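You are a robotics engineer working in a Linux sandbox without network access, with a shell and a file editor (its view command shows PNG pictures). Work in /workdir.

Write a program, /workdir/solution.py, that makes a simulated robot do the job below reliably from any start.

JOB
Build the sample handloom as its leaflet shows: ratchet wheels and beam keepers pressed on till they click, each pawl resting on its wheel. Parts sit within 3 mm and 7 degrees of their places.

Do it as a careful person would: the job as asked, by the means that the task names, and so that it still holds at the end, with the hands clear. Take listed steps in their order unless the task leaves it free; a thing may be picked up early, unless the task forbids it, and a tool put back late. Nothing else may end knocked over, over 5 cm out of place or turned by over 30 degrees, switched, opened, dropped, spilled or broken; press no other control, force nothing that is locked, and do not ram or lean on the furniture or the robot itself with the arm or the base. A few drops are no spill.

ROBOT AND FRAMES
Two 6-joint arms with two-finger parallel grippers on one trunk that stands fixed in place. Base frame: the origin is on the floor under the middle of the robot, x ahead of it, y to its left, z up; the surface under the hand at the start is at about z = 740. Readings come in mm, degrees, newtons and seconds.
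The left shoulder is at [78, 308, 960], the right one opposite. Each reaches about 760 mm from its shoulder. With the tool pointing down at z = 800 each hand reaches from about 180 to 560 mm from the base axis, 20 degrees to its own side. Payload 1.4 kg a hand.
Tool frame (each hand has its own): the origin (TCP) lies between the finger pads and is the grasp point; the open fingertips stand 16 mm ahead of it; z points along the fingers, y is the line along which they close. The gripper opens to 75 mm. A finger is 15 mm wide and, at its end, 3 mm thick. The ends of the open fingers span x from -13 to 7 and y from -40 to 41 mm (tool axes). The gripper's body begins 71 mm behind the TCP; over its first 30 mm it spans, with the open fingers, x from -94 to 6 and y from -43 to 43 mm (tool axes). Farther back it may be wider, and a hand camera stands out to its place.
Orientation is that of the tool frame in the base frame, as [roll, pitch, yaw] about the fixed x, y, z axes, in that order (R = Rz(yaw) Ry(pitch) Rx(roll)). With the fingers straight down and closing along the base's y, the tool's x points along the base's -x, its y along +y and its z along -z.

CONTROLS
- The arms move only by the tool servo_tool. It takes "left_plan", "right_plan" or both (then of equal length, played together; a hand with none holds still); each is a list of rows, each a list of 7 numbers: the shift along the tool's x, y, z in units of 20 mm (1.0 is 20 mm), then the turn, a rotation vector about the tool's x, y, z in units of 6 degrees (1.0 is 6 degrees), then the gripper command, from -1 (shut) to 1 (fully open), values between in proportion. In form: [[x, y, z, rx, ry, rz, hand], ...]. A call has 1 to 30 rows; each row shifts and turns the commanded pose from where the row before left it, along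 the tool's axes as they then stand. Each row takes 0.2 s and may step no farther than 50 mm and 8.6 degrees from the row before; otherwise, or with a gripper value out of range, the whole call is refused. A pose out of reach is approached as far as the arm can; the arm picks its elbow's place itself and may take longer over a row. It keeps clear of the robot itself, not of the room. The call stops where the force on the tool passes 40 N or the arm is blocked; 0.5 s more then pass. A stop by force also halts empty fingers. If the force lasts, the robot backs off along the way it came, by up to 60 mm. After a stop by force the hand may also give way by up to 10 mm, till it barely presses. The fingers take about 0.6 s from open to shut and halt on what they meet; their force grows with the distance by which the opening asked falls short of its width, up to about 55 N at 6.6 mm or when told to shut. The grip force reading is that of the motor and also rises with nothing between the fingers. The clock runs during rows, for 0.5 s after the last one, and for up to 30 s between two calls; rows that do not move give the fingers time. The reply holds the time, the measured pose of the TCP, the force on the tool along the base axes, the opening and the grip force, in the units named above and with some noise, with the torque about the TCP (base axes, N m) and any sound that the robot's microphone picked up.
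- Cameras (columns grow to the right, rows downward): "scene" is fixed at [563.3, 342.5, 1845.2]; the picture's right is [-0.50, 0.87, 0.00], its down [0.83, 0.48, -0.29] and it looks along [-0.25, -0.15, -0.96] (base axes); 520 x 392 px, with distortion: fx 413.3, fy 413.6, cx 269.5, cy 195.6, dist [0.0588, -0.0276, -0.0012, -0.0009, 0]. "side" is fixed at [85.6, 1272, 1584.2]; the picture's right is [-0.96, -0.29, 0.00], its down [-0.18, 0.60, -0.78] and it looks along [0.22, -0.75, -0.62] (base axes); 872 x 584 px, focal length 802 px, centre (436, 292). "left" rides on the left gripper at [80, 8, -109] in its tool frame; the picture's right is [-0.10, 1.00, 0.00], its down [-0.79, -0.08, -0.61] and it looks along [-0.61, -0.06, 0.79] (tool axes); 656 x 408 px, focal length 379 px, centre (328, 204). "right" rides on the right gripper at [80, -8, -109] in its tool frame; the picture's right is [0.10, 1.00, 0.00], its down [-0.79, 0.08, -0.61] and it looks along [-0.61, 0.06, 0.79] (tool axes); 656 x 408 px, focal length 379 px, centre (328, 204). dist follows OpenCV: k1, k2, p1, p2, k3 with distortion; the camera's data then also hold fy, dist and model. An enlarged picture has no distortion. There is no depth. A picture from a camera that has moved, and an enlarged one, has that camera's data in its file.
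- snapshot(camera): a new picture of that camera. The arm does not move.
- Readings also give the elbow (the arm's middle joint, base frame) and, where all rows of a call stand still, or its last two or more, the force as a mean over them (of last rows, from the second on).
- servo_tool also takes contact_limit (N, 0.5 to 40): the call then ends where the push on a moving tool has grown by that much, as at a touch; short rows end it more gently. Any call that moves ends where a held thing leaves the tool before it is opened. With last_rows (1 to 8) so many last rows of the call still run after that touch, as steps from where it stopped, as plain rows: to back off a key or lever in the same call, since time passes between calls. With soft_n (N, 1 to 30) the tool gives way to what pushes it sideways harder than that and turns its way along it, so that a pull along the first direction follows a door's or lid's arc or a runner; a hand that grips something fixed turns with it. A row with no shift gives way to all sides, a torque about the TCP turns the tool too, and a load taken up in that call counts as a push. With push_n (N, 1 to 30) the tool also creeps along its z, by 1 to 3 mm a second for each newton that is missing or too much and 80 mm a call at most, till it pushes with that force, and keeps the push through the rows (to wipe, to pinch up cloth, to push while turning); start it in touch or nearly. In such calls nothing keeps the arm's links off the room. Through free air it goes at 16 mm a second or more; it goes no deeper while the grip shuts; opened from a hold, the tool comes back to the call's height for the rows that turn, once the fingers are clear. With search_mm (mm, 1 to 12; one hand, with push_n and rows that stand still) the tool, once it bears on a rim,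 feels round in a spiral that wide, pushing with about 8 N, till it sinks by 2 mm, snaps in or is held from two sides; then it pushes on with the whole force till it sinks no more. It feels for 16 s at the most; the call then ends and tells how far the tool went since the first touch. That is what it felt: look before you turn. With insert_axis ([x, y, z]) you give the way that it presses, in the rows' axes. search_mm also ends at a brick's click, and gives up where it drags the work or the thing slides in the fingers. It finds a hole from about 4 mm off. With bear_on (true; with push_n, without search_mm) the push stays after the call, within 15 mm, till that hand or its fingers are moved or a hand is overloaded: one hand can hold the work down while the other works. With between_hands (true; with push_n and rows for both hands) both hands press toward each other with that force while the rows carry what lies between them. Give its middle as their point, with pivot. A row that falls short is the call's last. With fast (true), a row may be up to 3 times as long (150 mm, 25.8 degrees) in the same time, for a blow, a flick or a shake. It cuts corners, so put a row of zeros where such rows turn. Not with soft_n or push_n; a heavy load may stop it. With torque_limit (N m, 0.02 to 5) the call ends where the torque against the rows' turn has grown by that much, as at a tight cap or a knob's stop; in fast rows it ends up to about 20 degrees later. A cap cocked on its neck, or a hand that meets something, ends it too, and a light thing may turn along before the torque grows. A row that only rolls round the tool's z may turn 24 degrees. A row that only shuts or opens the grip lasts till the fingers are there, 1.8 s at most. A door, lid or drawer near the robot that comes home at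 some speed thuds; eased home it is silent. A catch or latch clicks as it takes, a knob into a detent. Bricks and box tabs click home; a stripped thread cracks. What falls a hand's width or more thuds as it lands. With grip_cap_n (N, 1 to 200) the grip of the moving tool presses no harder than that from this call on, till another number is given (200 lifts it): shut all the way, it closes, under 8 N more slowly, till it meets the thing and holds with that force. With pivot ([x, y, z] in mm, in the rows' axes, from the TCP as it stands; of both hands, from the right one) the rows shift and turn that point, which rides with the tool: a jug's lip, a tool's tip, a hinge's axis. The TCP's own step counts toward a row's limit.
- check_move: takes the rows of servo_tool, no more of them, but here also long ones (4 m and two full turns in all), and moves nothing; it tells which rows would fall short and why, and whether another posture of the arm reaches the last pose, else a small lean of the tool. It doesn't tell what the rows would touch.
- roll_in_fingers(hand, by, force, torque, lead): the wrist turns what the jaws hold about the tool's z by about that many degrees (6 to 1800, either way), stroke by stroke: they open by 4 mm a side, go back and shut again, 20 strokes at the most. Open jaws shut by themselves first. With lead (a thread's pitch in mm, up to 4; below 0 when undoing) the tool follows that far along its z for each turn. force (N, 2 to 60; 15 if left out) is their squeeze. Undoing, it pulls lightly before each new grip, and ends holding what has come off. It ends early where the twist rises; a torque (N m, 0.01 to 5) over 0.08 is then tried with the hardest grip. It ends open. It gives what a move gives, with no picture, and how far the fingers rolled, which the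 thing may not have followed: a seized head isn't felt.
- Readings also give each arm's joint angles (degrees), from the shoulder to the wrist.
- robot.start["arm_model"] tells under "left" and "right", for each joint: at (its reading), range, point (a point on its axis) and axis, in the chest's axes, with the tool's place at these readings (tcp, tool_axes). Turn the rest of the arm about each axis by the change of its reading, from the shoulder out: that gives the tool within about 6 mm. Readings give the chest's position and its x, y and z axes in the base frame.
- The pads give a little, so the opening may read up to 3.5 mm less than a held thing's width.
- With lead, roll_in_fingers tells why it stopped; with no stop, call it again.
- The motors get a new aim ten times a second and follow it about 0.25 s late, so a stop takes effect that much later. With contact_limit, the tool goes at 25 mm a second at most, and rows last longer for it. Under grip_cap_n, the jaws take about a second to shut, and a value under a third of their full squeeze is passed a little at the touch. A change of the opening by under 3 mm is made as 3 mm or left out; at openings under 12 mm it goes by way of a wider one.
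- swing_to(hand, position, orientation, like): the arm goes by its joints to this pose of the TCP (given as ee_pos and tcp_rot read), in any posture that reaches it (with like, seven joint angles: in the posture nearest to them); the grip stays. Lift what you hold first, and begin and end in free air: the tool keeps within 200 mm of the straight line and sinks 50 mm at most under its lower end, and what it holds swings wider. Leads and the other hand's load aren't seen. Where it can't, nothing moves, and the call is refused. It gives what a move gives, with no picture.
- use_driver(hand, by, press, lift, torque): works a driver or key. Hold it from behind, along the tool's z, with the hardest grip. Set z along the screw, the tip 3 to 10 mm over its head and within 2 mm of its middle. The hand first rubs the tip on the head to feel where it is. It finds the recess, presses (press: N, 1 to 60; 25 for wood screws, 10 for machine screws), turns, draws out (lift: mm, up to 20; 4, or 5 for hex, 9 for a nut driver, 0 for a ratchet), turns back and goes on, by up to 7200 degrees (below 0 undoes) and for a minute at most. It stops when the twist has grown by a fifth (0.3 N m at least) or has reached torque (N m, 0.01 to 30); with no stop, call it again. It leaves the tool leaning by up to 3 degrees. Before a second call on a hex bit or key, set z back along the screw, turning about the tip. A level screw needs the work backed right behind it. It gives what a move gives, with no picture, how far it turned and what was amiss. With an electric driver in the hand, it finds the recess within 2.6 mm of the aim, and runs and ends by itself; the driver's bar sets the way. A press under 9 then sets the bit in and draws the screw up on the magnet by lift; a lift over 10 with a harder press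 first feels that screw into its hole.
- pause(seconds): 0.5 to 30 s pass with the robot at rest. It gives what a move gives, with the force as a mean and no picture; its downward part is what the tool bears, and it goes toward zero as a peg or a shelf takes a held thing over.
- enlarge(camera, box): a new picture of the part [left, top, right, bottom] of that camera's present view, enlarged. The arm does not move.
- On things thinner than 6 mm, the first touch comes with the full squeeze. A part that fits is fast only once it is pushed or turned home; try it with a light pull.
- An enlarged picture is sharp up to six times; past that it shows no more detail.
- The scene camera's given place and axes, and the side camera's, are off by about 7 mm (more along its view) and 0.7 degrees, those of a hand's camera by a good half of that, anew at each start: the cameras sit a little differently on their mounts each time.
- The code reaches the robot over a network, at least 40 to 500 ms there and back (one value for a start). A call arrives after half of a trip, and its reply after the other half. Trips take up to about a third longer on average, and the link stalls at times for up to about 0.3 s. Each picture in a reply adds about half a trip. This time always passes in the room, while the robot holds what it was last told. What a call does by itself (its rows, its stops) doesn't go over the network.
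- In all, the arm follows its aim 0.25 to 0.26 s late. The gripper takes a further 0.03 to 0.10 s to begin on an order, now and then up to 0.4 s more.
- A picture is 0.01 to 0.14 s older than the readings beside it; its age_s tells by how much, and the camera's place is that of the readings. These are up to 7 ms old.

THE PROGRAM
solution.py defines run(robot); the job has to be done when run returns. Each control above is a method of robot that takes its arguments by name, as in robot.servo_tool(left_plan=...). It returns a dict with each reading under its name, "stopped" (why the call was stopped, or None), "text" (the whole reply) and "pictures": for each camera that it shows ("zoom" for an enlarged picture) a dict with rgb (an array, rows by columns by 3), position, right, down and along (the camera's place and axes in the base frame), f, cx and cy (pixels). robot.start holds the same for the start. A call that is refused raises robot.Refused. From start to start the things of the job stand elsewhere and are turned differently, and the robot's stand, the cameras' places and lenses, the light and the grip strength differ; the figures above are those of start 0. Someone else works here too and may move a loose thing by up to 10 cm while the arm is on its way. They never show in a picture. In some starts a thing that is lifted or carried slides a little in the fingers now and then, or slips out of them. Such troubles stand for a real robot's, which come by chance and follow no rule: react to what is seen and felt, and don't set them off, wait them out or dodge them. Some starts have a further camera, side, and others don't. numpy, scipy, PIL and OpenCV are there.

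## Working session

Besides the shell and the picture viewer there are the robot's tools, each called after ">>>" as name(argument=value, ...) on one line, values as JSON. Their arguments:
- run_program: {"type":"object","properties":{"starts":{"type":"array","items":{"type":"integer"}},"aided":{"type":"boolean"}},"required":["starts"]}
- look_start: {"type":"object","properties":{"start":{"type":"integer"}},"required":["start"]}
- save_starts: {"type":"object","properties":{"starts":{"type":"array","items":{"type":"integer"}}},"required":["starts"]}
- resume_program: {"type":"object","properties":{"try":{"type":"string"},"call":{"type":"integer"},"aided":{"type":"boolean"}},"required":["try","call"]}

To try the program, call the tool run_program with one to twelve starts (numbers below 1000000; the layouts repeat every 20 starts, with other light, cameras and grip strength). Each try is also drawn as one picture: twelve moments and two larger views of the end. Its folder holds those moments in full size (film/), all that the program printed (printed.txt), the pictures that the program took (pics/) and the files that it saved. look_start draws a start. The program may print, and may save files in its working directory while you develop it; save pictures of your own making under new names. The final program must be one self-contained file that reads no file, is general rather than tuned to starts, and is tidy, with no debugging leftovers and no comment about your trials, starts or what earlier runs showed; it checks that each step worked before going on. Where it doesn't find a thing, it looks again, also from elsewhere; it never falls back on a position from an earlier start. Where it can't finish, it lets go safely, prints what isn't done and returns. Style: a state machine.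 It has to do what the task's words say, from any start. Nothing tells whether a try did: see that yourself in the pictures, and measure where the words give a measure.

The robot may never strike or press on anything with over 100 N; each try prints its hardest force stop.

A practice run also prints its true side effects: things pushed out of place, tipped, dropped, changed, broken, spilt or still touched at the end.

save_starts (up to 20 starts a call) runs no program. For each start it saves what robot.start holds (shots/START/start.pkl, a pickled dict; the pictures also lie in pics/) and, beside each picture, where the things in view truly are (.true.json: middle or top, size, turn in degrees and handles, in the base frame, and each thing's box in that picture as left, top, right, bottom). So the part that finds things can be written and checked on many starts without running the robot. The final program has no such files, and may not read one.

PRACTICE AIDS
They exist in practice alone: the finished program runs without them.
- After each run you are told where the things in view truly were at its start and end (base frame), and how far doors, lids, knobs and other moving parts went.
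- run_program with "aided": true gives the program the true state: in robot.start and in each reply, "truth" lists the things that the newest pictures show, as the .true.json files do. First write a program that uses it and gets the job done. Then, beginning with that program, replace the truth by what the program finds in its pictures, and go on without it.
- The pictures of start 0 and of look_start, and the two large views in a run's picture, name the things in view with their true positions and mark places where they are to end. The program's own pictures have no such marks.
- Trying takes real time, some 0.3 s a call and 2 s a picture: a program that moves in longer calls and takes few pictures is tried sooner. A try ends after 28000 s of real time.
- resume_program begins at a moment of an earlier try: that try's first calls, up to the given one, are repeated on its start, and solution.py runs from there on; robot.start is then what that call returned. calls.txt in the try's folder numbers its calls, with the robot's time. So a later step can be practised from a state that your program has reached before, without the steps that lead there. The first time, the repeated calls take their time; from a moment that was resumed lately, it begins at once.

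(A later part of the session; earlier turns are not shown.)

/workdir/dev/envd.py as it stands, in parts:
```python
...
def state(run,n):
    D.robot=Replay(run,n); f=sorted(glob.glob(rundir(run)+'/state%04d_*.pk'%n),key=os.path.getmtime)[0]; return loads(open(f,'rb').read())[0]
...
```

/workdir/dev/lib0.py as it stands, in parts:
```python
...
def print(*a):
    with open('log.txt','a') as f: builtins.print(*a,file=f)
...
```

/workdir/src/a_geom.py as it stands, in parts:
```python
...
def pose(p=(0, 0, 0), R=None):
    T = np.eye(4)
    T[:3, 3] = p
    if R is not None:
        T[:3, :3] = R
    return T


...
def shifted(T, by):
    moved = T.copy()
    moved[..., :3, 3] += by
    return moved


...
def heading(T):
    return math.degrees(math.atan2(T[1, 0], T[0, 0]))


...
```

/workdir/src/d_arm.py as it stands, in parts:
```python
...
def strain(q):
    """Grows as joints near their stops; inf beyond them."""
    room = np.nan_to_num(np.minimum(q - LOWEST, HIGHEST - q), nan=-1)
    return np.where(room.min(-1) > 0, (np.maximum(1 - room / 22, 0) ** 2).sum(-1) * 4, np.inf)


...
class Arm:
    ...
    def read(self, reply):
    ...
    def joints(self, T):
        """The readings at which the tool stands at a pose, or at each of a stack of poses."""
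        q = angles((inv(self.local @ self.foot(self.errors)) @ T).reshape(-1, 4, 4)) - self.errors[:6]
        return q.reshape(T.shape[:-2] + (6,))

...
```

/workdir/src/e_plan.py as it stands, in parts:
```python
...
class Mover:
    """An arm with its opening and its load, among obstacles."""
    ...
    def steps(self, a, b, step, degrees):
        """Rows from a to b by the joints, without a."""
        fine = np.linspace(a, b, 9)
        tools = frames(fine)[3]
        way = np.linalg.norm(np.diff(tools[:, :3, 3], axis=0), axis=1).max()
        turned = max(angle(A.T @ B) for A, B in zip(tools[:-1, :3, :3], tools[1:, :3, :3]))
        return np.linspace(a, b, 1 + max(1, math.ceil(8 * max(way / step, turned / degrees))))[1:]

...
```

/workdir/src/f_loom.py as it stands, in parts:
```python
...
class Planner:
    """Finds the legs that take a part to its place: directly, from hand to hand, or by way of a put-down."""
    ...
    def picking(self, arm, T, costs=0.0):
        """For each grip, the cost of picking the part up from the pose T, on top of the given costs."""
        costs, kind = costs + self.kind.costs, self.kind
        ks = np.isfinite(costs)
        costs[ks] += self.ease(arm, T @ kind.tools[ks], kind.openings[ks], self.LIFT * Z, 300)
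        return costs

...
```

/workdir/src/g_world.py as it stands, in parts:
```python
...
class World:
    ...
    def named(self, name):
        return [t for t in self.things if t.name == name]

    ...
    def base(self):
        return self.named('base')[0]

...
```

```bash
cd /workdir && for f in dev/debug.py dev/mk.py dev/envd.py dev/env.py dev/plan1.py dev/fv.py dev/ins.sh dev/lg.sh dev/sum.sh dev/t.py dev/x1.py dev/xlib.py; do echo "#### $f"; cat $f; done; df -h /workdir | tail -1; du -sh runs
```

```text
#### dev/debug.py

# ================================================================ DEV ONLY
import pickle, io, os, time, builtins, traceback, base64, zlib
np.set_printoptions(precision=1, suppress=True, linewidth=200)
_SH = dict(SHAPES); _SH.update(F0=FINGERS[0], F1=FINGERS[1], PALM=PALM, HAND=HAND, L0=LINKS[0], L1=LINKS[1], L2=LINKS[2], TRUNK=TRUNK, SHO=SHOULDERS)
_ID = {id(v): k for k, v in _SH.items()}
class D: n = 0; robot = None; t0 = time.time(); k = 0; builder = None; clock = 0; live = False; pic = 0
def log(*a):
    if not D.live: return builtins.print(*a)
    with open('log.txt', 'a') as f: builtins.print(D.n, *a, file=f)
class _P(pickle.Pickler):
    def persistent_id(s, o):
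        if id(o) in _ID: return 'S' + _ID[id(o)]
        if isinstance(o, Spy): return 'robot'
        if isinstance(o, type) and globals().get(o.__name__) is o: return 'C' + o.__name__
class _U(pickle.Unpickler):
    def persistent_load(s, k): return D.robot if k == 'robot' else _SH[k[1:]] if k[0] == 'S' else globals()[k[1:]]
def dumps(o):
    b = io.BytesIO(); _P(b, 2).dump(o); return zlib.compress(b.getvalue())
def loads(b): return _U(io.BytesIO(zlib.decompress(b))).load()
def _slim(r): return {k: v for k, v in r.items() if k not in ('pictures', 'arm_model', 'truth')}
class Spy:
    def __init__(s, r): s.r = r; s.start = r.start; s.Refused = r.Refused; s.truth = r.start.get('truth')
    def __getattr__(s, name):
        f = getattr(s.r, name)
        def call(**kw):
            D.n += 1
            r = f(**kw)
            if r.get('truth'): s.truth = r['truth']
            if r.get('pictures'): D.pic = D.n; open('piclist.txt', 'a').write('%d\n' % D.n)
            D.clock = r.get('clock', D.clock)
            t = r.get('text', '')
            if r.get('stopped'): log('   STOPPED', r['stopped'])
            odd = [l for l in t.split('\n') if not l.startswith(('left_', 'right_', 'chest', 'left j', 'right j', 'clock'))]
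            if odd and name == 'servo_tool': log('   TEXT', odd, {k: v for k, v in r.items() if not k.startswith(('left', 'right', 'chest', 'clock', 'text', 'pictures', 'truth'))})
            with open('calls.pk', 'ab') as o: pickle.dump((D.n, name, kw, _slim(r)), o)
            return r
        return call
_read = Arm.read
def _read2(s, r): _read(s, _slim(r))
Arm.read = _read2
def overlay(fit, view, gamma=.7):
    im = np.ascontiguousarray((255 * (view.rgb[:, :, ::-1] / 255) ** gamma).astype(np.uint8))
    for m in fit.marks:
        if m.view is view:
            for p, t in zip(m.pixels, m.trust): cv2.circle(im, tuple(int(round(c * 16)) for c in p), 14, (0, 255, 0) if t > .55 else (0, 0, 255), -1, cv2.LINE_AA, 4)
    return im
_fit = Fit.__init__
def _fit2(s, views, things, scene, freedoms, *a, **k):
    before = {t: t.T for t in list(things) + list(views)}; t0 = time.time()
    _fit(s, views, things, scene, freedoms, *a, **k)
    def mv(t):
        p = apply(before[t], t.shape.middle) if isinstance(t, Thing) else before[t][:3, 3]
        d = untwist(t.T @ inv(before[t]), p); return '%s %.1f' % (d[:3], np.degrees(np.linalg.norm(d[3:])))
    D.k += 1
    log('   fit', D.k, 'sc %.0f' % s.score, 'cam', mv(views[0]), '|', ' | '.join('%s %.2f/%d %s' % (t.name, s.support[t], s.count[t], mv(t) if i < 2 or any(f.members == [t] for f in freedoms) else '') for i, t in enumerate([t for t in things if s.count[t] or any(f.members == [t] for f in freedoms)])), '%.1fs' % (time.time() - t0))
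    if D.live:
        for i, v in enumerate(views[::-1][:3 if len(views) < 4 and D.n > 33 else 1]): cv2.imwrite('f%04d_%d.jpg' % (D.k, D.pic - i), overlay(s, v), [1, 80])
    D.fit = s
Fit.__init__ = _fit2
_play = Arm.play
def _play2(s, qs, **k):
    ok = _play(s, qs, **k)
    if D.live:
        with open('joints.pk', 'ab') as o: pickle.dump((D.n, s.name, np.array(qs), s.q, s.force, k), o)
    return ok
Arm.play = _play2
_look = World.look
def _look2(s, *a, **k):
    if D.live: open('look%04d.pk' % (D.n + 1), 'wb').write(dumps((s, a, k)))
    return _look(s, *a, **k)
World.look = _look2
def _wrap(name):
    f = getattr(Builder, name)
    def state(s, *a, **k):
        if D.live:
            open('state%04d_%s.pk' % (D.n, name), 'wb').write(dumps((s, name, D.n, D.k)))
            log('==', name, getattr(getattr(s, 'place', None), 'kind', ''), 'clock %.0f real %.0f' % (D.clock, time.time() - D.t0))
            if STOP and STOP(s, name): raise KeyboardInterrupt
        try: return f(s, *a, **k)
        except Setback as e: log('   SETBACK', e); raise
    state.__name__ = name
    setattr(Builder, name, state)
import re as _re, inspect as _in
for _n in STATES: _wrap(_n)
def run(robot):
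    D.robot = Spy(robot); D.live = True; D.t0 = time.time()
    try:
        if RESUME:
            b, name, D.n, D.k = loads(base64.b64decode(RESUME))
            D.robot.start = dict(robot.start, pictures={c: dict(p, rgb=np.zeros(p['rgb'], np.uint8)) for c, p in CAMS.items()})
        else:
            b, name = Builder(D.robot), 'rise'
        D.builder = b
        if EXPERIMENT: EXPERIMENT(b, name)
        else: b.run(getattr(b, name))
    except KeyboardInterrupt: log('stopped on purpose')
    except Exception: log(traceback.format_exc()); builtins.print(traceback.format_exc()[-100:])
    log('END clock %.0f real %.0f' % (D.clock, time.time() - D.t0))
def true_of(name,near):
    ts=[t for t in (D.robot.truth or []) if name in t['name']]
    return min(ts,key=lambda t:np.linalg.norm(np.array(t['centre'])-near)) if ts else None
def show(I,tag='',truth=False):
    a=I.arm; R=inv(I.frame)@a.tool@a.grip@inv(I.seated)@I.frame; t=''
    if truth:
        a.robot.snapshot(camera=a.name); t=true_of(a.load.name.split()[-1],a.load.T[:3,3]); t=t and (t['centre'],t['foot_top_z'],t['yaw'],t['tilt'])
    log(tag,'at',I.where(),'tilt',np.degrees(rotvec(R)),'F',a.force@I.frame[:3,:3],t)
def extra(a): return [l for l in a.reply['text'].split('\n') if not l.startswith(('left_','right_','chest','left j','right j'))]

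def _trace(name):
    f = getattr(Insertion, name)
    def g(s, *a, **k):
        r = f(s, *a, **k)
        if name == 'lead': show(s, '      L')
        elif name == 'bear': show(s, '      B%.0f%s' % (a[0], np.array(a[1]) if len(a) > 1 else ''))
        elif name == 'measure': show(s, '    measure shift %s' % s.shift)
        elif name == 'hover': show(s, '    hover %s' % s.signs)
        elif name == 'attempt': log('    ATTEMPT', s.part.name, r)
        return r
    setattr(Insertion, name, g)
for _n in ('lead', 'bear', 'hover', 'measure', 'attempt'): _trace(_n)
#### dev/mk.py
# mk.py [final] [resume=RUN:CALL] [stop=expr] [exp=file]
import sys,glob,re,base64,json,os,cv2
a=dict((x.split('=',1)+[1])[:2] for x in sys.argv[1:])
src='\n\n'.join(open(f).read().strip('\n')+'\n' for f in sorted(glob.glob('/workdir/src/*.py')))
if 'final' not in a:
    b=src[src.index('class Builder'):]
    states=sorted(set(re.findall(r'self\.(\w+)\b(?!\(|\.|\[)',' '.join(re.findall(r'return .*',b))))&set(re.findall(r'def (\w+)\(self\)',b))|{'rise'})
    head='\nSTATES=%r\nSTOP=%s\nEXPERIMENT=None\nRESUME=None\n'%(states,'lambda s,name:'+a['stop'] if 'stop' in a else None)
    if 'resume' in a:
        run,call=a['resume'].split(':'); d=glob.glob('/workdir/runs/%s*'%run)[0]
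        f=sorted(glob.glob(d+'/state%04d_*.pk'%int(call.split('_')[0])),key=os.path.getmtime); f=[x for x in f if '_' not in call or x.endswith(call.split('_',1)[1]+'.pk')][0]
        start=d.split('start')[-1]; cams={}
        for c in('scene','left','right'):
            g=[x for x in sorted(glob.glob('/workdir/runs/*_start%s/pics/000_%s.json'%(start,c)))][0]
            j=json.load(open(g)); j['rgb']=cv2.imread(g[:-4]+'png').shape; cams[c]=j
        head+='RESUME=%r\nCAMS=%r\n'%(base64.b64encode(open(f,'rb').read()),cams); print('resume',os.path.basename(d),os.path.basename(f))
    src+=head+open('/workdir/dev/debug.py').read()
    if 'exp' in a: src+='\n'+open(a['exp']).read()
compile(src,'s','exec'); open(a.get('out','/workdir/solution.py'),'w').write(src); print(len(src.split('\n')),'lines')
#### dev/envd.py
exec(open('/workdir/dev/env.py').read())
STATES=[];STOP=None
exec(compile(open('/workdir/dev/debug.py').read(),'debug','exec'))
def undist(p):
    Km=np.array([[p['f'],0,p['cx']-.5],[0,p.get('fy',p['f']),p['cy']-.5],[0,0,1]])
    q=dict(p); q['rgb']=cv2.undistort(p['rgb'],Km,np.array(p.get('dist',[0]*5)),None,K(p)); return q
def rundir(r): return glob.glob('/workdir/runs/%s*'%r)[0]
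class Replay:
    "hands back the recorded pictures from call n on"
    def __init__(s,run,n=0):
        s.d=rundir(run); s.n=n; s.start={'pictures':{c:loadpic(None,s.d+'/pics/000_%s.png'%c) for c in('scene','left','right')}} if os.path.exists(s.d+'/pics/000_scene.png') else None
    def _next(s):
        ns=[int(x) for x in open(s.d+'/piclist.txt')]; fs=sorted([f for f in glob.glob(s.d+'/pics/*.png') if not os.path.basename(f).startswith('000_')],key=lambda f:int(os.path.basename(f).split('_')[0]))
        i=[k for k,n in enumerate(ns) if n>s.n][0]; s.n=ns[i]; f=fs[i]
        return {'pictures':{f.split('_')[-1][:-4]:loadpic(None,f)}}
    def snapshot(s,**k): return s._next()
    def enlarge(s,**k): return s._next()
def state(run,n):
    D.robot=Replay(run,n); f=sorted(glob.glob(rundir(run)+'/state%04d_*.pk'%n),key=os.path.getmtime)[0]; return loads(open(f,'rb').read())[0]
def relook(run,n):
    D.robot=Replay(run,n-1); return loads(open(rundir(run)+'/look%04d.pk'%n,'rb').read())
def calls(run):
    out=[];f=open(rundir(run)+'/calls.pk','rb')
    try:
        while 1: out.append(pickle.load(f))
    except EOFError: return out
def stream(run,name):
    out=[];f=open(rundir(run)+'/'+name,'rb')
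    try:
        while 1: out.append(pickle.load(f))
    except EOFError: return out
#### dev/env.py
import re,json,glob,pickle,sys,time,os
os.environ.setdefault('OPENBLAS_NUM_THREADS','1')
exec(open('/workdir/dev/meas.py').read())
for _f in sorted(glob.glob('/workdir/src/[b-y]_*.py')): exec(compile(open(_f).read(),_f,'exec'))
_s=open('/workdir/dev/pm.py').read(); exec(_s[_s.index('def draw'):_s.index('def layout')])
def kit(base,lt,rt):
    W=[Thing('base',SHAPES['base'],flat(base[0],base[1],762,base[2]))]
    for n,p in(('frame tray',lt),('fittings tray',rt)):
        T=flat(p[0],p[1],740,p[2]); W.append(Thing(n,SHAPES[n],T)); W+=[Thing(k,SHAPES[k],T@P) for k,P in PACKING[n]]
    return W
def truth(s):
    seen={}
    for f in glob.glob(f'/workdir/shots/{s%20}/pics/*.true.json'):
        for t in json.load(open(f))['things']: seen[(t['name'],tuple(t['centre']))]=t
    return list(seen.values())
def true_kit(s):
    T=truth(s); g=lambda n:[t for t in T if t['name']==n][0]; f=lambda n,o=0:g(n)['centre'][:2]+[g(n)['yaw']+o]
    return kit(f('loom base'),f('plain loom side'),f('sample shuttle',90))
def read_pose(r,h): return pose(r[h+'_ee_pos'],Rotation.from_euler('xyz',r[h+'_tcp_rot'],degrees=True).as_matrix())
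class FakeRobot:
    def __init__(s,n=0): s.start=pickle.load(open(f'/workdir/shots/{n}/start.pkl','rb'))
def hulls(view,things,im=None,col=(0,255,0),gamma=.6):
    if im is None: im=np.ascontiguousarray((255*(view.rgb[:,:,::-1]/255)**gamma).astype(np.uint8))
    for t in things:
        for s in t.shape.solids:
            u,d=view.project(apply(t.T,s.corners))
            if d.min()>20: cv2.polylines(im,[(cv2.convexHull(u.astype(np.float32))*4).astype(np.int32)],True,col,1,cv2.LINE_AA,2)
    return im
#### dev/plan1.py
exec(open('dev/env.py').read())
def world(s):
    R=FakeRobot(s); arms=[Arm(R,n) for n in('left','right')]; W=true_kit(s)
    W+=[Thing('table',SHAPES['table'],flat(0,0,740)),Thing('trunk',TRUNK,pose()),Thing('sh',SHOULDERS,pose()),Thing('leaflet',SHAPES['leaflet'],flat(W[0].T[0,3]+210,W[0].T[1,3],740))]
    return arms,W
if __name__=='__main__':
  for s in map(int,sys.argv[1:]):
    for flip in(0,180):
        arms,W=world(s); base=W[0].T@spun(Z,flip); out=[];t0=time.time(); used=[]
        for step in leaflet_steps():
            for pl in step:
                part=[t for t in W if t.name==pl.kind and t not in used][0]; used.append(part)
                c,legs=Planner(arms,W,part,pl,base).plan()
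                out.append('%s %s%.0f'%(pl.kind[:3],''.join(l.arm.name[0].upper()+'_'*(l.ending=='put down') for l in legs),c))
                part.T=base@pl.T
        print(s,'%4d'%heading(base),'|'.join(out),'%.0fs'%(time.time()-t0),flush=True)
#### dev/fv.py
# fv.py RUN COLS WIDTH callnumbers... : fit overlays, hand pictures turned upright
import sys,glob,cv2,numpy as np,os
d=glob.glob('/workdir/runs/%s*'%sys.argv[1])[0]; cols,w=int(sys.argv[2]),int(sys.argv[3]); ims=[]
for n in sys.argv[4:]:
    f=sorted(glob.glob(d+'/f*_%s.jpg'%n))[-1]; im=cv2.imread(f)
    if im.shape[1]==656: im=im[::-1,::-1]
    im=cv2.resize(im,(w,w*im.shape[0]//im.shape[1]),interpolation=cv2.INTER_AREA if w<im.shape[1] else cv2.INTER_CUBIC); cv2.putText(im,n,(3,16),0,.6,(0,255,255),2); ims.append(im)
H=max(i.shape[0] for i in ims); ims=[np.pad(i,((0,H-i.shape[0]),(0,0),(0,0))) for i in ims]
while len(ims)%cols: ims.append(np.zeros_like(ims[0]))
cv2.imwrite('/workdir/v/a.png',np.vstack([np.hstack(ims[i:i+cols]) for i in range(0,len(ims),cols)]))
#### dev/ins.sh
#!/bin/bash
dev/lg.sh $1 $2 $3 170 | grep -E " at \[|== insert|TEXT|STOP|SETB|ATTEMPT|placed" | sed 's/  */ /g; s/\[ /[/g; s/ \]/]/g; s/\.\([] ]\)/\1/g; s/ at / /; s/ tilt / t/; s/F \[/F[/'
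#### dev/lg.sh
#!/bin/bash
# lg.sh RUN FROMCALL [TOCALL] [width]
d=$(ls -d /workdir/runs/$1* | head -1); awk -v a=${2:-0} -v b=${3:-99999} '($1+0>=a && $1+0<=b) || $1!~/^[0-9]+$/' $d/log.txt | cut -c1-${4:-200}
#### dev/sum.sh
#!/bin/bash
for d in /workdir/runs/$1_start*; do echo "-- ${d##*start}: $(grep -E 'ATTEMPT|placed|SETB|STOPP|Error' $d/log.txt | sed -E 's/ +/ /g; s/ATTEMPT //; s/(\.[0-9])[0-9]+/\1/g; s/ True/+/; s/ False/-/; s/^[0-9]+ placed/=/; s/ (side|beam)//' | cut -c1-90 | tr '\n' ';' | sed 's/;=/=/g' | cut -c1-${2:-700})"; done
#### dev/t.py
exec(open('dev/envd.py').read())
b=state('017_start3',353); w=b.world
w.built={t:inv(w.base.T)@t.T for t in w.built}
for a in w.arms: a.clicked=a.watching=False
arm=b.legs[0].arm; I=Insertion(w,arm,FITTINGS['rail'],inv(w.base.T)@b.legs[0].end); print([g.name for g in I.guides],I.where(),I.leans())
w.travel=lambda a,q:print('travel',q,(a.links(q)[3,0]@a.mount)[:3,3])
t0=time.time(); w.watch(w.other(arm),apply(I.frame,(0,0,38)),[I.part,*I.guides]); print(time.time()-t0)
arm.play=lambda qs:print(len(qs),qs[-1]-arm.q,I.where(arm.links(qs[-1])[3,0])-I.where())
I.leaning[:]=False
for p,u in((2,(0,0)),(8,(0,0)),(2,(4,0)),(2,(0,4)),(30,(0,0))): I.bear(p,u)
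#### dev/x1.py
def EXPERIMENT(b,name):
    I=b.insertion; a=I.arm; f=I.fitting; show(I,'start %s'%I.signs,1); s=I.signs
    f.slant=np.array([.8,6]); p=-s*(3.5,3.5)
    a.settle(I.tool(p,f.entry+6,1)); show(I,'hover')
    z=f.entry+1.5-3.5
    a.slide(I.tool(p,z,1),2); show(I,'land',1)
    for k in range(1,7):
        a.slide(I.tool(p+s*(0,4*k),z,1),2); show(I,'sweep v',k%2==0)
    for k in range(1,6):
        a.slide(I.tool(p+s*(3*k,12),z-2,1),2); show(I,'sweep u',k%2==0)
    for t in(.5,0):
        a.slide(I.tool(s*(6,6),z-5,t),1.5); show(I,'straight',1)
    for left in(0,-4,-8):
        a.slide(I.tool((0,0),left,0),2); show(I,'home',1)
    b.world.look(a); show(I,'seen',1)
#### dev/xlib.py
def true_of(name,near):
    ts=[t for t in (D.robot.truth or []) if name in t['name']]
    return min(ts,key=lambda t:np.linalg.norm(np.array(t['centre'])-near)) if ts else None
def show(I,tag='',truth=False):
    a=I.arm; R=inv(I.frame)@a.tool@a.grip@inv(I.world.base.T@I.seat)@I.frame; t=''
    if truth:
        a.robot.snapshot(camera=a.name); t=true_of(a.load.name.split()[-1],a.load.T[:3,3]); t=t and (t['centre'],t['foot_top_z'],t['yaw'],t['tilt'])
    log(tag,'at',I.where(),'tilt',np.degrees(rotvec(R)),'aim',I.where(a.aimed),'F',a.force@I.frame[:3,:3],t)
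def extra(a): return [l for l in a.reply['text'].split('\n') if not l.startswith(('left_','right_','chest','left j','right j'))]
/dev/vda        252G  2.6G   79G   4% /
999M	runs
```

```bash
cd /workdir && dev/sum.sh 019; ls runs/019_start0 | head -5; ls runs/019_start0/film | head -20; ls runs/019_start0/*.png runs/019_start0/*.txt; ls start0/pics; ls v | head -50
```

```text
-- 0: 104 plain-;162 plain-;185 plain+= 1.2 0.4;258 pinned-;277 pinned+= 0.6 0.3;334 post+= 1.2 0.2;415 post+= 0.6 0.4;484 rail-;528 rail-;568 rail+= 0.7 0.3;620 rail+= 0.8 0.2;668 cloth+= 0.6 0.2;721 warp+= 1.3 0.1;727 SETBACK no way to bring the wheel to its place;
-- 10: 102 plain-;130 plain-;153 plain+= 0.9 0.3;190 STOPPED stopped in row 1 (left hand): the force on the tool passed its limit at 46 N (;190 SETBACK the left arm was stopped: stopped in row 1 (left hand): the force on the tool ;
-- 13: 71 plain-;92 plain-;147 plain-;159 plain-;172 plain-;205 plain+= 0.7 0.2;269 pinned-;309 pinned-;344 pinned-;394 pinned+= 0.5 0.3;478 post-;534 post-;567 post+= 0.2 0.9;665 post+= 1.1 0.5;732 rail-;772 rail+= 0.2 0.2;832 rail-;871 rail-;896 rail+= 0.8 0.0;947 cloth+= 0.6 0.3;991 warp+= 1.3 0.2;997 SETBACK no way to bring the wheel to its place;
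-- 15: 92 plain-;147 plain-;204 plain+= 0.5 0.1;249 pinned+= 1.4 0.5;319 post+= 0.8 0.8;408 post-;435 post-;467 post+= 0.5 0.2;517 rail+= 1.4 0.4;583 rail-;628 rail-;655 rail+= 1.0 0.4;701 cloth+= 2.0 0.3;754 warp+= 1.1 0.1;760 SETBACK no way to bring the wheel to its place;
-- 3: 67 plain-;87 plain-;121 plain+= 1.2 0.2;172 pinned+= 0.6 0.3;250 post-;283 post+= 0.5 0.1;328 post+= 1.6 1.0;376 rail+= 1.0 1.7;438 rail-;468 rail+= 0.4 0.5;516 cloth+= 1.2 0.2;565 warp+= 1.2 0.1;571 SETBACK no way to bring the wheel to its place;
-- 4: 57 plain-;106 plain-;130 plain-;159 plain-;219 plain-;240 plain+= 0.9 0.1;319 pinned-;358 pinned-;409 pinned-;428 pinned+= 0.5 0.2;483 post+= 0.9 0.9;568 post+= 1.0 0.2;621 rail+= 0.5 0.2;640 STOPPED stopped in row 1 (left hand): the held thing left the tool; the commanded pose;640 SETBACK the left arm was stopped: stopped in row 1 (left hand): the held thing left th;
calls.pk
calls.txt
f0001_5.jpg
f0002_5.jpg
f0003_5.jpg
00_0s.png
01_46s.png
02_81s.png
03_106s.png
04_148s.png
05_207s.png
06_294s.png
07_406s.png
08_563s.png
09_657s.png
10_772s.png
11_878s.png
runs/019_start0/calls.txt
runs/019_start0/film.png
runs/019_start0/log.txt
runs/019_start0/piclist.txt
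runs/019_start0/printed.txt
000_left.json
000_left.png
000_right.json
000_right.png
000_scene.json
000_scene.png
000_side.json
000_side.png
a.png
b.png
scenes0.png
scenes1.png
```

```bash
cd /workdir && dev/ins.sh 019_start13 40 205
```

```text
42 == insert plain side clock 88 real 87
48 measure shift [0 0 0] [-5.5 2.8 27.5] t[11.8 1.3 0.2] F[0.2 1.7 -2.6] 
50 hover [1 -1] [-1.9 4.1 24.5] t[12.4 1 0.2] F[1.1 5.2 -1.3] 
51 L [-3.7 3.3 21.3] t[12 1.1 0.1] F[-0 -3.8 -1.7] 
52 L [-3.7 4.6 18.5] t[12.1 1.1 0.2] F[1.3 5.9 -1] 
53 L [-2.5 5.2 17] t[12.3 1.1 0] F[0.4 0.4 0.4] 
54 L [-0.6 6.8 15.1] t[12.5 0.7 -0.1] F[-0 -0.3 1.3] 
55 L [0.3 7 14.8] t[12.6 0.5 -0.1] F[-0.6 0.1 1] 
56 B4[-0 -0.4] [1 4.1 14.3] t[11.5 0.4 0.7] F[-1.4 2 1.2] 
57 B4[-0 -0.8] [0.7 3.6 13.9] t[11.4 0.6 0.7] F[-2 -6.1 0.2] 
58 B4[-0 -1.1] [1 2.9 14] t[11.2 0.5 1] F[-2 0.5 2.2] 
59 B4[-0 -1.4] [0.6 2.1 13.6] t[10.9 0.6 1.2] F[-2 -0.8 0.3] 
60 B4[-0 -1.8] [0.7 1.8 13.4] t[10.7 0.5 1.1] F[-1.5 -1.1 2.4] 
61 B4[-0 -2.1] [0.5 1.5 13.7] t[10.8 0.5 1.1] F[0.2 6.2 1.7] 
62 B4[-0 -2.4] [0.6 1.4 12.9] t[10.9 0.4 1.1] F[-0.8 2.4 1.5] 
63 L [1.3 5.1 14] t[1.2 0.7 -0.1] F[-2.4 -4.8 -0.3] 
64 L [1.3 5.4 13.7] t[1.2 0.7 -0.1] F[-2.5 -3.4 2.8] 
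65 L [1.3 5.4 13.5] t[1.2 0.7 -0.1] F[-2.1 -1.8 5.2] 
66 B4[0.5 0] [2.9 5.3 14.3] t[-0 0.8 -0.1] F[-1.7 0 -0.2] 
67 B4[0.9 0] [4.6 5.3 14] t[-0 0.7 -0.3] F[-0.4 0.3 0.7] 
68 B4[1.3 0] [5 5.2 13.9] t[-0.1 0.6 -0.4] F[-1.7 -3.7 0.4] 
69 L [4 6.7 13.8] t[0.6 0.6 0.1] F[-0.3 0.4 2.9] 
70 L [4.1 6.7 13.5] t[0.6 0.6 0.1] F[0 4.1 6.1] 
71 L [3.8 7 13.5] t[0.9 0.5 0.1] F[-0.1 1.1 7.3] 
71 ATTEMPT plain side False
72 B0 [4.4 11 16.9] t[0.9 0.4 -0.1] F[-0.4 -3.9 -2.7] 
73 L [4.2 15.4 27] t[1 0.4 -0.1] F[-0.8 -4 -3.3] 
77 measure shift [0 0 0] [3.1 3.6 26] t[11.8 -1.3 -0] F[2.3 7.5 -1.5] 
78 hover [-1 -1] [3.5 3.7 24.5] t[12.1 -1.1 -0.1] F[-1.5 -3.1 -1.1] 
79 L [3.6 4.8 22.8] t[12.4 -1.2 -0] F[-1.1 0.9 -1.6] 
80 L [4.3 5.1 17] t[12.5 -1.2 -0.1] F[-0.7 -0.1 -0.8] 
81 L [3.6 6.2 15.6] t[12.8 -1 0.2] F[0.7 -0.4 1.3] 
82 B4[-0 -0.4] [2.3 3.6 13.8] t[11.6 -0.6 0.6] F[0.1 3.7 1.2] 
83 B4[-0 -0.8] [3.4 2.9 13.5] t[11.5 -0.6 0.4] F[-0.6 -1 1.7] 
84 B4[-0 -1.1] [4.4 2.3 13.7] t[11.3 -0.6 0.4] F[-0.1 0.4 1.9] 
85 B4[-0 -1.4] [3.3 2 13.3] t[11.4 -0.6 0.5] F[-0.5 2.1 1.9] 
86 B4[-0 -1.8] [3.7 1.6 13.2] t[11.4 -0.6 0.4] F[1.6 2.3 3.8] 
87 B4[-0 -2.1] [5.1 -0.1 12.3] t[10.8 -1 0.5] F[-0.7 2.8 4] 
88 B4[-0 -2.4] [5.6 -0.9 12] t[10.9 -1.1 0.3] F[0.3 4.8 6.2] 
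89 L [9.2 -0.4 10.6] t[0.9 -1.4 0.2] F[-1.3 -6 -0.7] 
90 L [9.4 -0.3 9.9] t[0.6 -1.6 0.1] F[-2.2 -1.1 2.7] 
91 L [9.8 -0.5 6.7] t[0.6 -1.5 0.1] F[-2.1 -3.1 5.1] 
92 L [9.9 -0.7 6.7] t[0.6 -1.5 0.1] F[-1.6 2 6.4] 
92 ATTEMPT plain side False
93 B0 [12.5 -0.8 11.1] t[0.1 -0.6 -0.1] F[-2.3 -4.6 -2.2] 
94 L [14.8 2 23.8] t[0.4 -0.5 -0] F[1.8 8.1 -2.4] 
99 measure shift [0 0 0] [-1.7 4.2 26.2] t[12 -0.2 0] F[0.3 2.3 -5.7] 
104 hover [1 -1] [-2.8 4.9 25.6] t[12.3 0.9 0.1] F[0.3 0.2 -2] 
105 L [-2.4 4.7 20.4] t[12.3 0.9 0.1] F[0.9 -0 -0.3] 
106 L [-2.8 4.9 17.2] t[12.3 0.9 0.1] F[0.9 0.2 -1.1] 
107 L [-1.9 5.3 15.6] t[12.5 0.7 -0.1] F[-0.5 1.7 0.3] 
108 L [-1.9 6 14.6] t[12.7 0.5 0.1] F[0.8 0.5 0.4] 
109 L [-1.7 6.4 14.5] t[12.9 0.4 0.1] F[1.2 2.4 2.9] 
110 B4[-0 -0.4] [0.1 4.8 13.8] t[11.6 0.6 0] F[0 3.9 1.9] 
111 B4[-0 -0.8] [0.2 4.4 13.6] t[11.5 0.5 0] F[-0.4 3 2.8] 
112 B4[-0 -1.1] [0.1 4.1 13.4] t[11.5 0.6 0.1] F[-0.9 -1 1.6] 
113 B4[-0 -1.4] [-0.2 4 13.1] t[11.3 0.4 0.2] F[-0.9 -2.1 3.5] 
114 B4[-0 -1.8] [0.3 2.4 13.4] t[11 0.4 0.5] F[-0 3.5 2.8] 
115 B4[-0 -2.1] [0.1 2.2 13.1] t[11.1 0.4 0.4] F[1.5 2.4 3.8] 
116 B4[-0 -2.4] [-0.1 1.6 12.7] t[11 0.4 0.5] F[-0.6 -5.9 2.8] 
117 L [0.5 3.3 14.1] t[1.1 0.9 0.2] F[-0.5 -3.6 1.5] 
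118 L [0.6 3.3 13.7] t[0.9 0.9 0.1] F[-3.5 -11.3 4.3] 
119 L [0.7 3.4 13.7] t[0.9 0.9 0.2] F[-0.1 -0.5 8.2] 
120 B4[0.5 0] [1.9 3.3 14.4] t[-0.1 1 0.1] F[-1.8 -4.4 1] 
121 L [0.4 4.7 14.1] t[0.4 0.8 0.2] F[-1.2 -3.1 2.1] 
122 L [-0.3 4.8 14.2] t[0.6 0.7 0.2] F[1.1 4.7 6.7] 
123 L [-0 4.7 13.8] t[0.6 0.7 0.2] F[-0.3 -0.7 7.1] 
124 B4[0 0.4] [-1.3 5.5 14.4] t[0.3 0.7 0.1] F[0.3 -2.5 1.2] 
125 L [-1.2 6.3 14] t[0.4 0.6 0.4] F[0.9 -0.5 1.8] 
126 L [-1.3 6.3 13.8] t[0.4 0.6 0.4] F[0.9 2.3 6.3] 
127 L [-1.2 6.5 13.7] t[0.6 0.6 0.5] F[1.5 2.4 8.1] 
128 B4[-0.5 -0] [-2 6.4 14.1] t[0.1 0.7 0.3] F[-0.4 -2.9 1] 
129 L [-1.3 6.7 14.2] t[0.6 0.4 0.3] F[1.3 1.8 4.2] 
130 L [-1.2 6.6 13.8] t[0.6 0.4 0.3] F[1.9 4.6 8.6] 
131 L [-1.3 6.6 13.6] t[0.7 0.3 0.3] F[1.8 6 10] 
132 B4[-0 -0.4] [0.8 6.6 14.1] t[11.9 0.3 0.1] F[0.8 2.4 3.7] 
133 B4[-0 -0.7] [1.1 5.4 13.8] t[11.7 0.3 0.2] F[-1.5 -2.2 1.5] 
134 B4[-0 -1.1] [0.3 5.5 13.3] t[11.8 0.2 0.2] F[-1.2 -6.5 2.6] 
135 B4[-0 -1.4] [1.1 4.7 13.6] t[11.8 0.3 0.2] F[0 4.4 3.1] 
136 B4[-0 -1.7] [1.1 3.5 13.6] t[11.5 0.3 0.3] F[-0.8 3.6 4.2] 
137 B4[-0 -2.1] [0.8 1 12.6] t[11 0.3 0.4] F[0.1 -1.4 2.9] 
138 B4[-0 -2.4] [0.8 0.6 12.4] t[11 0.3 0.3] F[0.3 1.1 3.8] 
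139 L [1.6 2 14] t[0.8 0.8 0.3] F[-1.8 -4.9 0.8] 
140 L [1.5 2 13.8] t[0.8 0.8 0.3] F[-0.6 -0.5 5.9] 
141 L [1.7 2 13.7] t[1 0.8 0.3] F[-0.4 0.5 7.9] 
142 B4[0.5 0] [2 1.7 14.3] t[0.4 0.9 0.2] F[-2.4 -8 -0.3] 
143 B4[0.9 0] [2.4 1.8 14.6] t[0.1 0.8 0.2] F[-1.4 4.4 1.4] 
144 B4[1.3 0] [2.7 2 14.1] t[0.1 0.8 0] F[-4 -7.5 0.8] 
145 L [0.8 3.1 14.3] t[0.5 0.8 0.2] F[1.4 4.5 4.9] 
146 L [1.9 2.8 14.2] t[0.6 0.7 0.1] F[0.9 7.7 6.5] 
147 L [2.1 2.9 14.1] t[0.9 0.6 0.1] F[0.9 7.4 8] 
147 ATTEMPT plain side False
148 B0 [1 8 19.9] t[1.5 0.6 -0.1] F[-0.8 -4.4 -2.2] 
149 L [0.2 10.9 23.9] t[0.9 0.7 -0.2] F[-0.6 -3.8 -2.9] 
154 measure shift [0 0 0] [3.1 3.1 25.8] t[12 -1.6 0] F[1.2 4.1 -3] 
155 hover [-1 -1] [2.6 3.8 25.4] t[12.2 -1 -0] F[-0.4 0.7 -1.7] 
156 L [3.5 4.9 23] t[12.6 -1.1 0] F[-0.2 0.8 -2.2] 
157 L [4 6.8 17.7] t[12.7 -1.2 0] F[-0.2 0.3 -2] 
158 L [3.2 7.3 15.9] t[12.9 -0.9 0.1] F[0.9 0.9 1.5] 
159 L [3.3 7.4 15.5] t[13 -0.9 0.1] F[1.8 1 2.4] 
159 ATTEMPT plain side False
160 B0 [3.2 7.4 19.4] t[12.7 -0.8 0.1] F[-2 -7.8 -1.8] 
161 L [2.5 6.4 23.3] t[12.2 -0.7 0.1] F[0.5 -0.6 -3.1] 
166 measure shift [0 0 0] [-3.9 3.4 26.1] t[11.9 1.4 0.2] F[-0.3 -2.6 -3.8] 
168 hover [1 -1] [-3 3.8 24.4] t[12.2 1.1 0] F[0.6 2 -2.4] 
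169 L [-2.2 5.4 23] t[12.6 1.1 -0.1] F[0 1.2 -1.2] 
170 L [-1.5 6.1 18.3] t[12.7 1 -0.1] F[-0.8 -0.9 -0.4] 
171 L [-0.4 7.1 16.1] t[12.9 0.8 -0.1] F[-0.2 1.1 0.4] 
172 L [0.2 7.3 15.7] t[12.9 0.7 -0.1] F[-0.6 1.3 -0.3] 
172 ATTEMPT plain side False
173 B0 [1.4 7 18.2] t[12.4 0.8 -0.2] F[-2.3 -7.7 -1.8] 
174 L [2.7 5 21.9] t[11.9 1 -0.3] F[-0.2 -1 -3.2] 
179 measure shift [0 0 0] [4.7 3.2 26.8] t[12.1 -1 -0.4] F[-1.8 -6.9 -2.2] 
181 hover [-1 -1] [3.3 2.9 24.8] t[12.1 -0.9 0.1] F[-0.5 -0.3 -1.6] 
182 L [2.8 4.3 21.3] t[12 -0.9 -0.1] F[2.1 5.5 -1.6] 
183 L [4.1 5.1 19.2] t[12.2 -1 -0.2] F[-2.1 -7.5 -2.2] 
184 L [2.3 5.8 17.1] t[12.3 -1 -0] F[0.3 1.1 -0.8] 
185 L [2.4 6.2 16.1] t[12.4 -0.9 0] F[0.3 -0.4 0.2] 
186 B4[-0 -0.4] [-0.5 1.1 13.3] t[11.1 -0.5 -0] F[1 0.1 0.1] 
187 B4[-0 -0.8] [-0.4 0.9 12.9] t[11 -0.4 -0.1] F[0.5 -3.1 1.4] 
188 B4[-0 -1.1] [0.2 -0.1 11.1] t[10.7 -0.4 -0.1] F[-0.3 -1.9 1.3] 
189 L [0.4 0.5 9.2] t[0.6 -0.4 0.1] F[1.2 -1.1 -1.3] 
190 L [1.6 0.4 6.3] t[0.5 -0 -0] F[-1.2 -9.5 1.2] 
191 L [1.9 0.2 5.6] t[0.4 -0 -0] F[1.8 1.1 5.8] 
192 L [1.9 0.3 5.7] t[0.5 -0 -0] F[1.2 3.1 7.2] 
193 B4[-0.5 -0] [1.3 0.5 5.8] t[-0.1 0.1 0.1] F[0.7 0.2 0.9] 
194 B4[-0.9 -0] [1 0.6 5.8] t[-0.2 0.1 0.1] F[1.5 -0.2 0.8] 
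195 B4[-1.3 -0] [-0.3 0.2 5.5] t[-0.2 0.3 0.1] F[2.1 0.6 3.5] 
196 B4[-1.7 -0] [-0.5 0.4 5.8] t[-0.2 0.3 0.1] F[1.8 -3.9 -0] 
197 B4[-2.1 -0] [-0.7 0.6 6] t[-0.2 0.4 0.1] F[3 0.9 0.6] 
198 L [1.8 0.6 5.8] t[0.1 -0.1 0.1] F[0.1 -1.4 1.7] 
199 L [1.9 0.5 5.6] t[0.1 -0.2 0.1] F[0.1 1.1 5.4] 
200 L [1.9 0.6 5.4] t[0.2 -0.2 0.1] F[1.4 4.9 8.4] 
201 B4[0 0.4] [2.2 0.5 6.1] t[-0.4 -0.1 0] F[2.1 2.1 -1] 
202 L [4.2 0 4.9] t[-0.2 -0.5 -0.2] F[0.9 8.7 2.3] 
203 L [3.7 -0 1.8] t[-0.2 -0.7 -0.1] F[-1.5 -0.7 2.2] 
204 L [3.2 0.1 -0.1] t[-0.1 -0.7 -0] F[-1.3 1 5.8] 
205 L [3 0 -0.2] t[-0.1 -0.7 -0] F[-1 1.2 8.6] 
205 ATTEMPT plain side True
```

```bash
cd /workdir && cat > dev/t.py <<'EOF'
exec(open('dev/envd.py').read())
for run,n in(('019_start0',727),('019_start3',571),('019_start13',997),('019_start15',760)):
    b=state(run,n); w=b.world
    print(run,'base',w.base.T[:3,3],heading(w.base.T))
    for pl in b.steps[3][:2]+b.steps[4][:2]:
        part=w.named(pl.kind)[0]
        P=Planner(w.arms,w.things,part,pl,w.base.T)
        print(pl.kind,(w.base.T@pl.T)[:3,3],len(P.kind.tools),P.kind.fits.sum(),{a.name:(np.isfinite(c).sum(),c.min()) for a,c in P.last_costs.items()},[np.isfinite(P.picking(a,part.T)).sum() for a in w.arms])
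        k=P.kind
        for arm in w.arms:
            tools=(shifted(P.goals,P.short)@k.tools[k.fits][:,None]).reshape(-1,4,4)
            _,first=np.unique((tools.reshape(-1,16)@np.sqrt(np.arange(16))).round(4),True); tools=tools[first]
            qs=[arm.joints(T) for T in (tools,tools@pose(-45*Z),shifted(tools,P.out))]
            ok=np.isfinite(sum(strain(q) for q in qs))
            if ok.any():
                room=[Mover(arm,P.things,k.openings[k.fits][0]).room(q[ok],8.) for q in qs]
                print('   ',arm.name,len(tools),ok.sum(),np.array(room).T[np.argsort(-np.min(room,0))[:4]].tolist())
EOF
python3 dev/t.py 2>&1 | cut -c1-260
```

```text
019_start0 base [361.  178.9 762. ] -88.92084378476889
wheel [259.4 262.  802.6] 384 64 {'left': (np.int64(0), np.float64(inf)), 'right': (np.int64(0), np.float64(inf))} [np.int64(8), np.int64(28)]
    left 32 8 [[-0.049443475815134974, 8.0, 8.0], [-0.46766443949260594, 8.0, 8.0], [-3.8857504379388246, 8.0, 8.0], [-4.907362050007524, 8.0, 6.946034439810575]]
    right 32 2 [[-3.975519109818734, -2.3632854453570076, 1.3204650715041724], [-8.222339918551413, -6.025795437808177, -6.197263757236641]]
wheel [262.6  92.  802.6] 384 64 {'left': (np.int64(0), np.float64(inf)), 'right': (np.int64(0), np.float64(inf))} [np.int64(8), np.int64(28)]
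    left 32 4 [[-0.44114176954029816, 8.0, 8.0], [-2.184478495685516, 1.6934736223936042, 8.0], [-4.374032562951456, -2.34237454697535, 1.099398276976971], [-4.907362050007185, 8.0, 8.0]]
    right 32 4 [[-0.8596577180364218, 8.0, 8.0], [-2.8473088065426975, 1.3189429562587307, 8.0], [-4.124185951327371, 8.0, 8.0], [-4.852339245382915, -6.690928562108084, -30.652361566071818]]
pawl [260.2 219.  836. ] 68 28 {'left': (np.int64(8), np.float64(1.629385445086732)), 'right': (np.int64(0), np.float64(inf))} [np.int64(0), np.int64(6)]
    left 28 11 [[2.0632197793170377, 8.0, 8.0], [1.8022757745266489, 8.0, 8.0], [1.4606160784061588, 8.0, 8.0], [1.2556505306707306, 8.0, 8.0]]
    right 28 2 [[-2.115087174233551, 8.0, 8.0], [-2.3024692410787195, 8.0, 8.0]]
pawl [261.8 135.  836. ] 68 28 {'left': (np.int64(6), np.float64(1.4593027690025304)), 'right': (np.int64(2), np.float64(4.374687130666476))} [np.int64(0), np.int64(6)]
    left 28 7 [[2.255653465350626, 8.0, 8.0], [1.9716853111627444, 8.0, 8.0], [1.5273484070397814, 8.0, 8.0], [-2.5679770732103044, 8.0, 8.0]]
    right 28 4 [[0.965611185843751, 8.0, 8.0], [0.22696678360392042, 8.0, 8.0], [-1.8982433606813505, 8.0, 8.0], [-2.362272485355764, 8.0, 8.0]]
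019_start3 base [339.8 251.2 762. ] 5.249447357766458
wheel [264.3 143.9 802.6] 384 64 {'left': (np.int64(0), np.float64(inf)), 'right': (np.int64(0), np.float64(inf))} [np.int64(14), np.int64(16)]
    left 32 7 [[-1.1162473272853268, 8.0, 8.0], [-4.417748734807519, 8.0, 8.0], [-8.362801658320762, 1.4372235809539964, 1.2606394663527425], [-13.098877801103072, -18.164912738781027, -14.303509686350026]]
    right 32 7 [[-1.1162473272875548, 8.0, 8.0], [-4.417748734809868, 8.0, 8.0], [-4.907362050010065, 8.0, -17.4732249019263], [-17.743312196754687, -18.164912738781197, -20.05858284026442]]
wheel [433.6 159.4 802.6] 384 64 {'left': (np.int64(0), np.float64(inf)), 'right': (np.int64(0), np.float64(inf))} [np.int64(14), np.int64(16)]
    left 32 4 [[-0.15827850614872574, 8.0, 8.0], [-2.41203684226962, 1.6913491422643778, 8.0], [-4.345784090650822, -2.042990434588077, 1.2475022015188513], [-11.246106024440905, -22.516535975138027, -6.702873890355136]]
    right 32 3 [[-4.345784090653407, -2.0429904345887877, 1.2475022015163866], [-7.101017286543225, -5.599140028694241, -6.702873890352748], [-35.14263044459347, -27.968467672158397, -37.94970767206544]]
pawl [307.1 147.8 836. ] 68 28 {'left': (np.int64(0), np.float64(inf)), 'right': (np.int64(2), np.float64(4.053601639505292))} [np.int64(2), np.int64(6)]
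    left 28 7 [[0.4103962271090964, 8.0, 8.0], [-2.188583005991377, 8.0, 8.0], [-2.5794083028080217, 8.0, 8.0], [-2.63652900581098, 8.0, 8.0]]
    right 28 6 [[2.4034795543181886, 8.0, 8.0], [0.41039622710916035, 8.0, 8.0], [-2.188583005993853, 8.0, 8.0], [-6.747390911054197, 7.401223207361163, -4.655789870754234]]
pawl [390.8 155.5 836. ] 68 28 {'left': (np.int64(2), np.float64(1.9418817544939628)), 'right': (np.int64(0), np.float64(inf))} [np.int64(2), np.int64(6)]
    left 28 4 [[1.6382605054556638, 8.0, 8.0], [-2.525814628587006, 8.0, 8.0], [-2.771226918392002, 8.0, 8.0], [-3.6197416262693807, 6.936769165468888, 8.0]]
    right 28 2 [[-2.771226918389346, 8.0, 8.0], [-3.619741626271942, 6.9367691654682915, 8.0]]
019_start13 base [415.5 182.4 762. ] -88.39197837265642
wheel [313.2 264.6 802.6] 384 64 {'left': (np.int64(0), np.float64(inf)), 'right': (np.int64(0), np.float64(inf))} [np.int64(0), np.int64(40)]
    left 32 10 [[0.24691927582941542, 8.0, 8.0], [-0.1635941245002357, 8.0, 8.0], [-2.184835622303728, 2.4402035251269343, 8.0], [-2.84730880654171, 1.3189429562595762, 8.0]]
    right 32 3 [[-3.9583796880263216, -2.5761817135776397, 1.6126492072681584], [-6.222269439137165, -5.530051144447993, -0.12901614677082307], [-14.707703384685635, -35.82900528691394, -25.330918593394177]]
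wheel [318.   94.6 802.6] 384 64 {'left': (np.int64(0), np.float64(inf)), 'right': (np.int64(0), np.float64(inf))} [np.int64(0), np.int64(40)]
    left 32 8 [[0.215952653026398, 8.0, 8.0], [-2.4535463176077936, 2.3939824025690086, 8.0], [-4.503887178473873, -2.3818825846409624, 1.6972831791127114], [-4.907362050007853, 8.0, 8.0]]
    right 32 4 [[-0.2172424397989623, 8.0, 8.0], [-2.847308806539351, 1.3189429562603792, 8.0], [-3.876018634723813, 8.0, 8.0], [-4.852339245382089, -9.308278061169815, 1.1483046722956232]]
pawl [314.4 221.6 836. ] 68 28 {'left': (np.int64(8), np.float64(1.315234989130845)), 'right': (np.int64(0), np.float64(inf))} [np.int64(0), np.int64(4)]
    left 28 12 [[2.3120725003386866, 8.0, 8.0], [2.050238937801197, 8.0, 8.0], [1.8291763875475944, 8.0, 8.0], [1.4380305397962054, 8.0, 8.0]]
    right 28 2 [[-1.8701342530269685, 8.0, 8.0], [-2.0796534545560306, 8.0, 8.0]]
pawl [316.8 137.6 836. ] 68 28 {'left': (np.int64(4), np.float64(1.8275016202890084)), 'right': (np.int64(2), np.float64(2.8882515494706658))} [np.int64(0), np.int64(4)]
    left 28 7 [[2.0070262156641405, 8.0, 8.0], [1.7185809733199306, 8.0, 8.0], [-1.898685764838886, 8.0, 8.0], [-2.4383249120351564, 8.0, 8.0]]
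    right 28 3 [[1.5060136050745854, 8.0, 8.0], [-0.038661005804907944, 8.0, 8.0], [-1.228622610755695, 8.0, 8.0]]
019_start15 base [406.5 267.8 762. ] -92.87771955336139
wheel [310.9 357.7 802.6] 384 64 {'left': (np.int64(0), np.float64(inf)), 'right': (np.int64(0), np.float64(inf))} [np.int64(16), np.int64(22)]
    left 32 9 [[0.41657553593413166, 8.0, 8.0], [-2.3628134933269447, 2.5663441501024824, 8.0], [-4.083559038994576, -2.61574694821617, 1.6774595466173228], [-4.180750354956455, 8.0, 8.0]]
    right 32 2 [[-7.274769698895085, -5.616781942939555, 0.999999999999929], [-20.19047659883116, -36.09152809188544, -20.694176537741043]]
wheel [302.3 188.  802.6] 384 64 {'left': (np.int64(0), np.float64(inf)), 'right': (np.int64(0), np.float64(inf))} [np.int64(16), np.int64(22)]
    left 32 9 [[-0.19672663100887355, 8.0, 8.0], [-2.333643528922499, 2.1601656074409625, 8.0], [-3.859568601460014, 8.0, 8.0], [-4.274844113041194, -2.5101791776593956, 1.41553705543649]]
    right 32 3 [[-0.6187321212122416, 8.0, 8.0], [-2.8473088065430385, 1.3189429562587733, 8.0], [-4.852339245382856, -10.227264903571069, -19.693137884238936]]
pawl [308.7 314.8 836. ] 68 28 {'left': (np.int64(6), np.float64(1.4499287127487692)), 'right': (np.int64(0), np.float64(inf))} [np.int64(3), np.int64(5)]
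    left 28 11 [[2.1450673914099667, 8.0, 8.0], [1.957869687239711, 8.0, 8.0], [1.8879421369014864, 8.0, 8.0], [-1.0796193827155443, 8.0, 8.0]]
pawl [304.5 230.9 836. ] 68 28 {'left': (np.int64(6), np.float64(1.4257432734965438)), 'right': (np.int64(2), np.float64(3.4722156577359273))} [np.int64(3), np.int64(5)]
    left 28 12 [[2.1732541704295727, 8.0, 8.0], [1.8730556161032936, 8.0, 8.0], [1.4417956346381393, 8.0, 8.0], [-1.4731009027131767, 8.0, 8.0]]
    right 28 2 [[1.23457452727901, 8.0, 8.0], [0.10659042419432474, 8.0, 8.0]]
```

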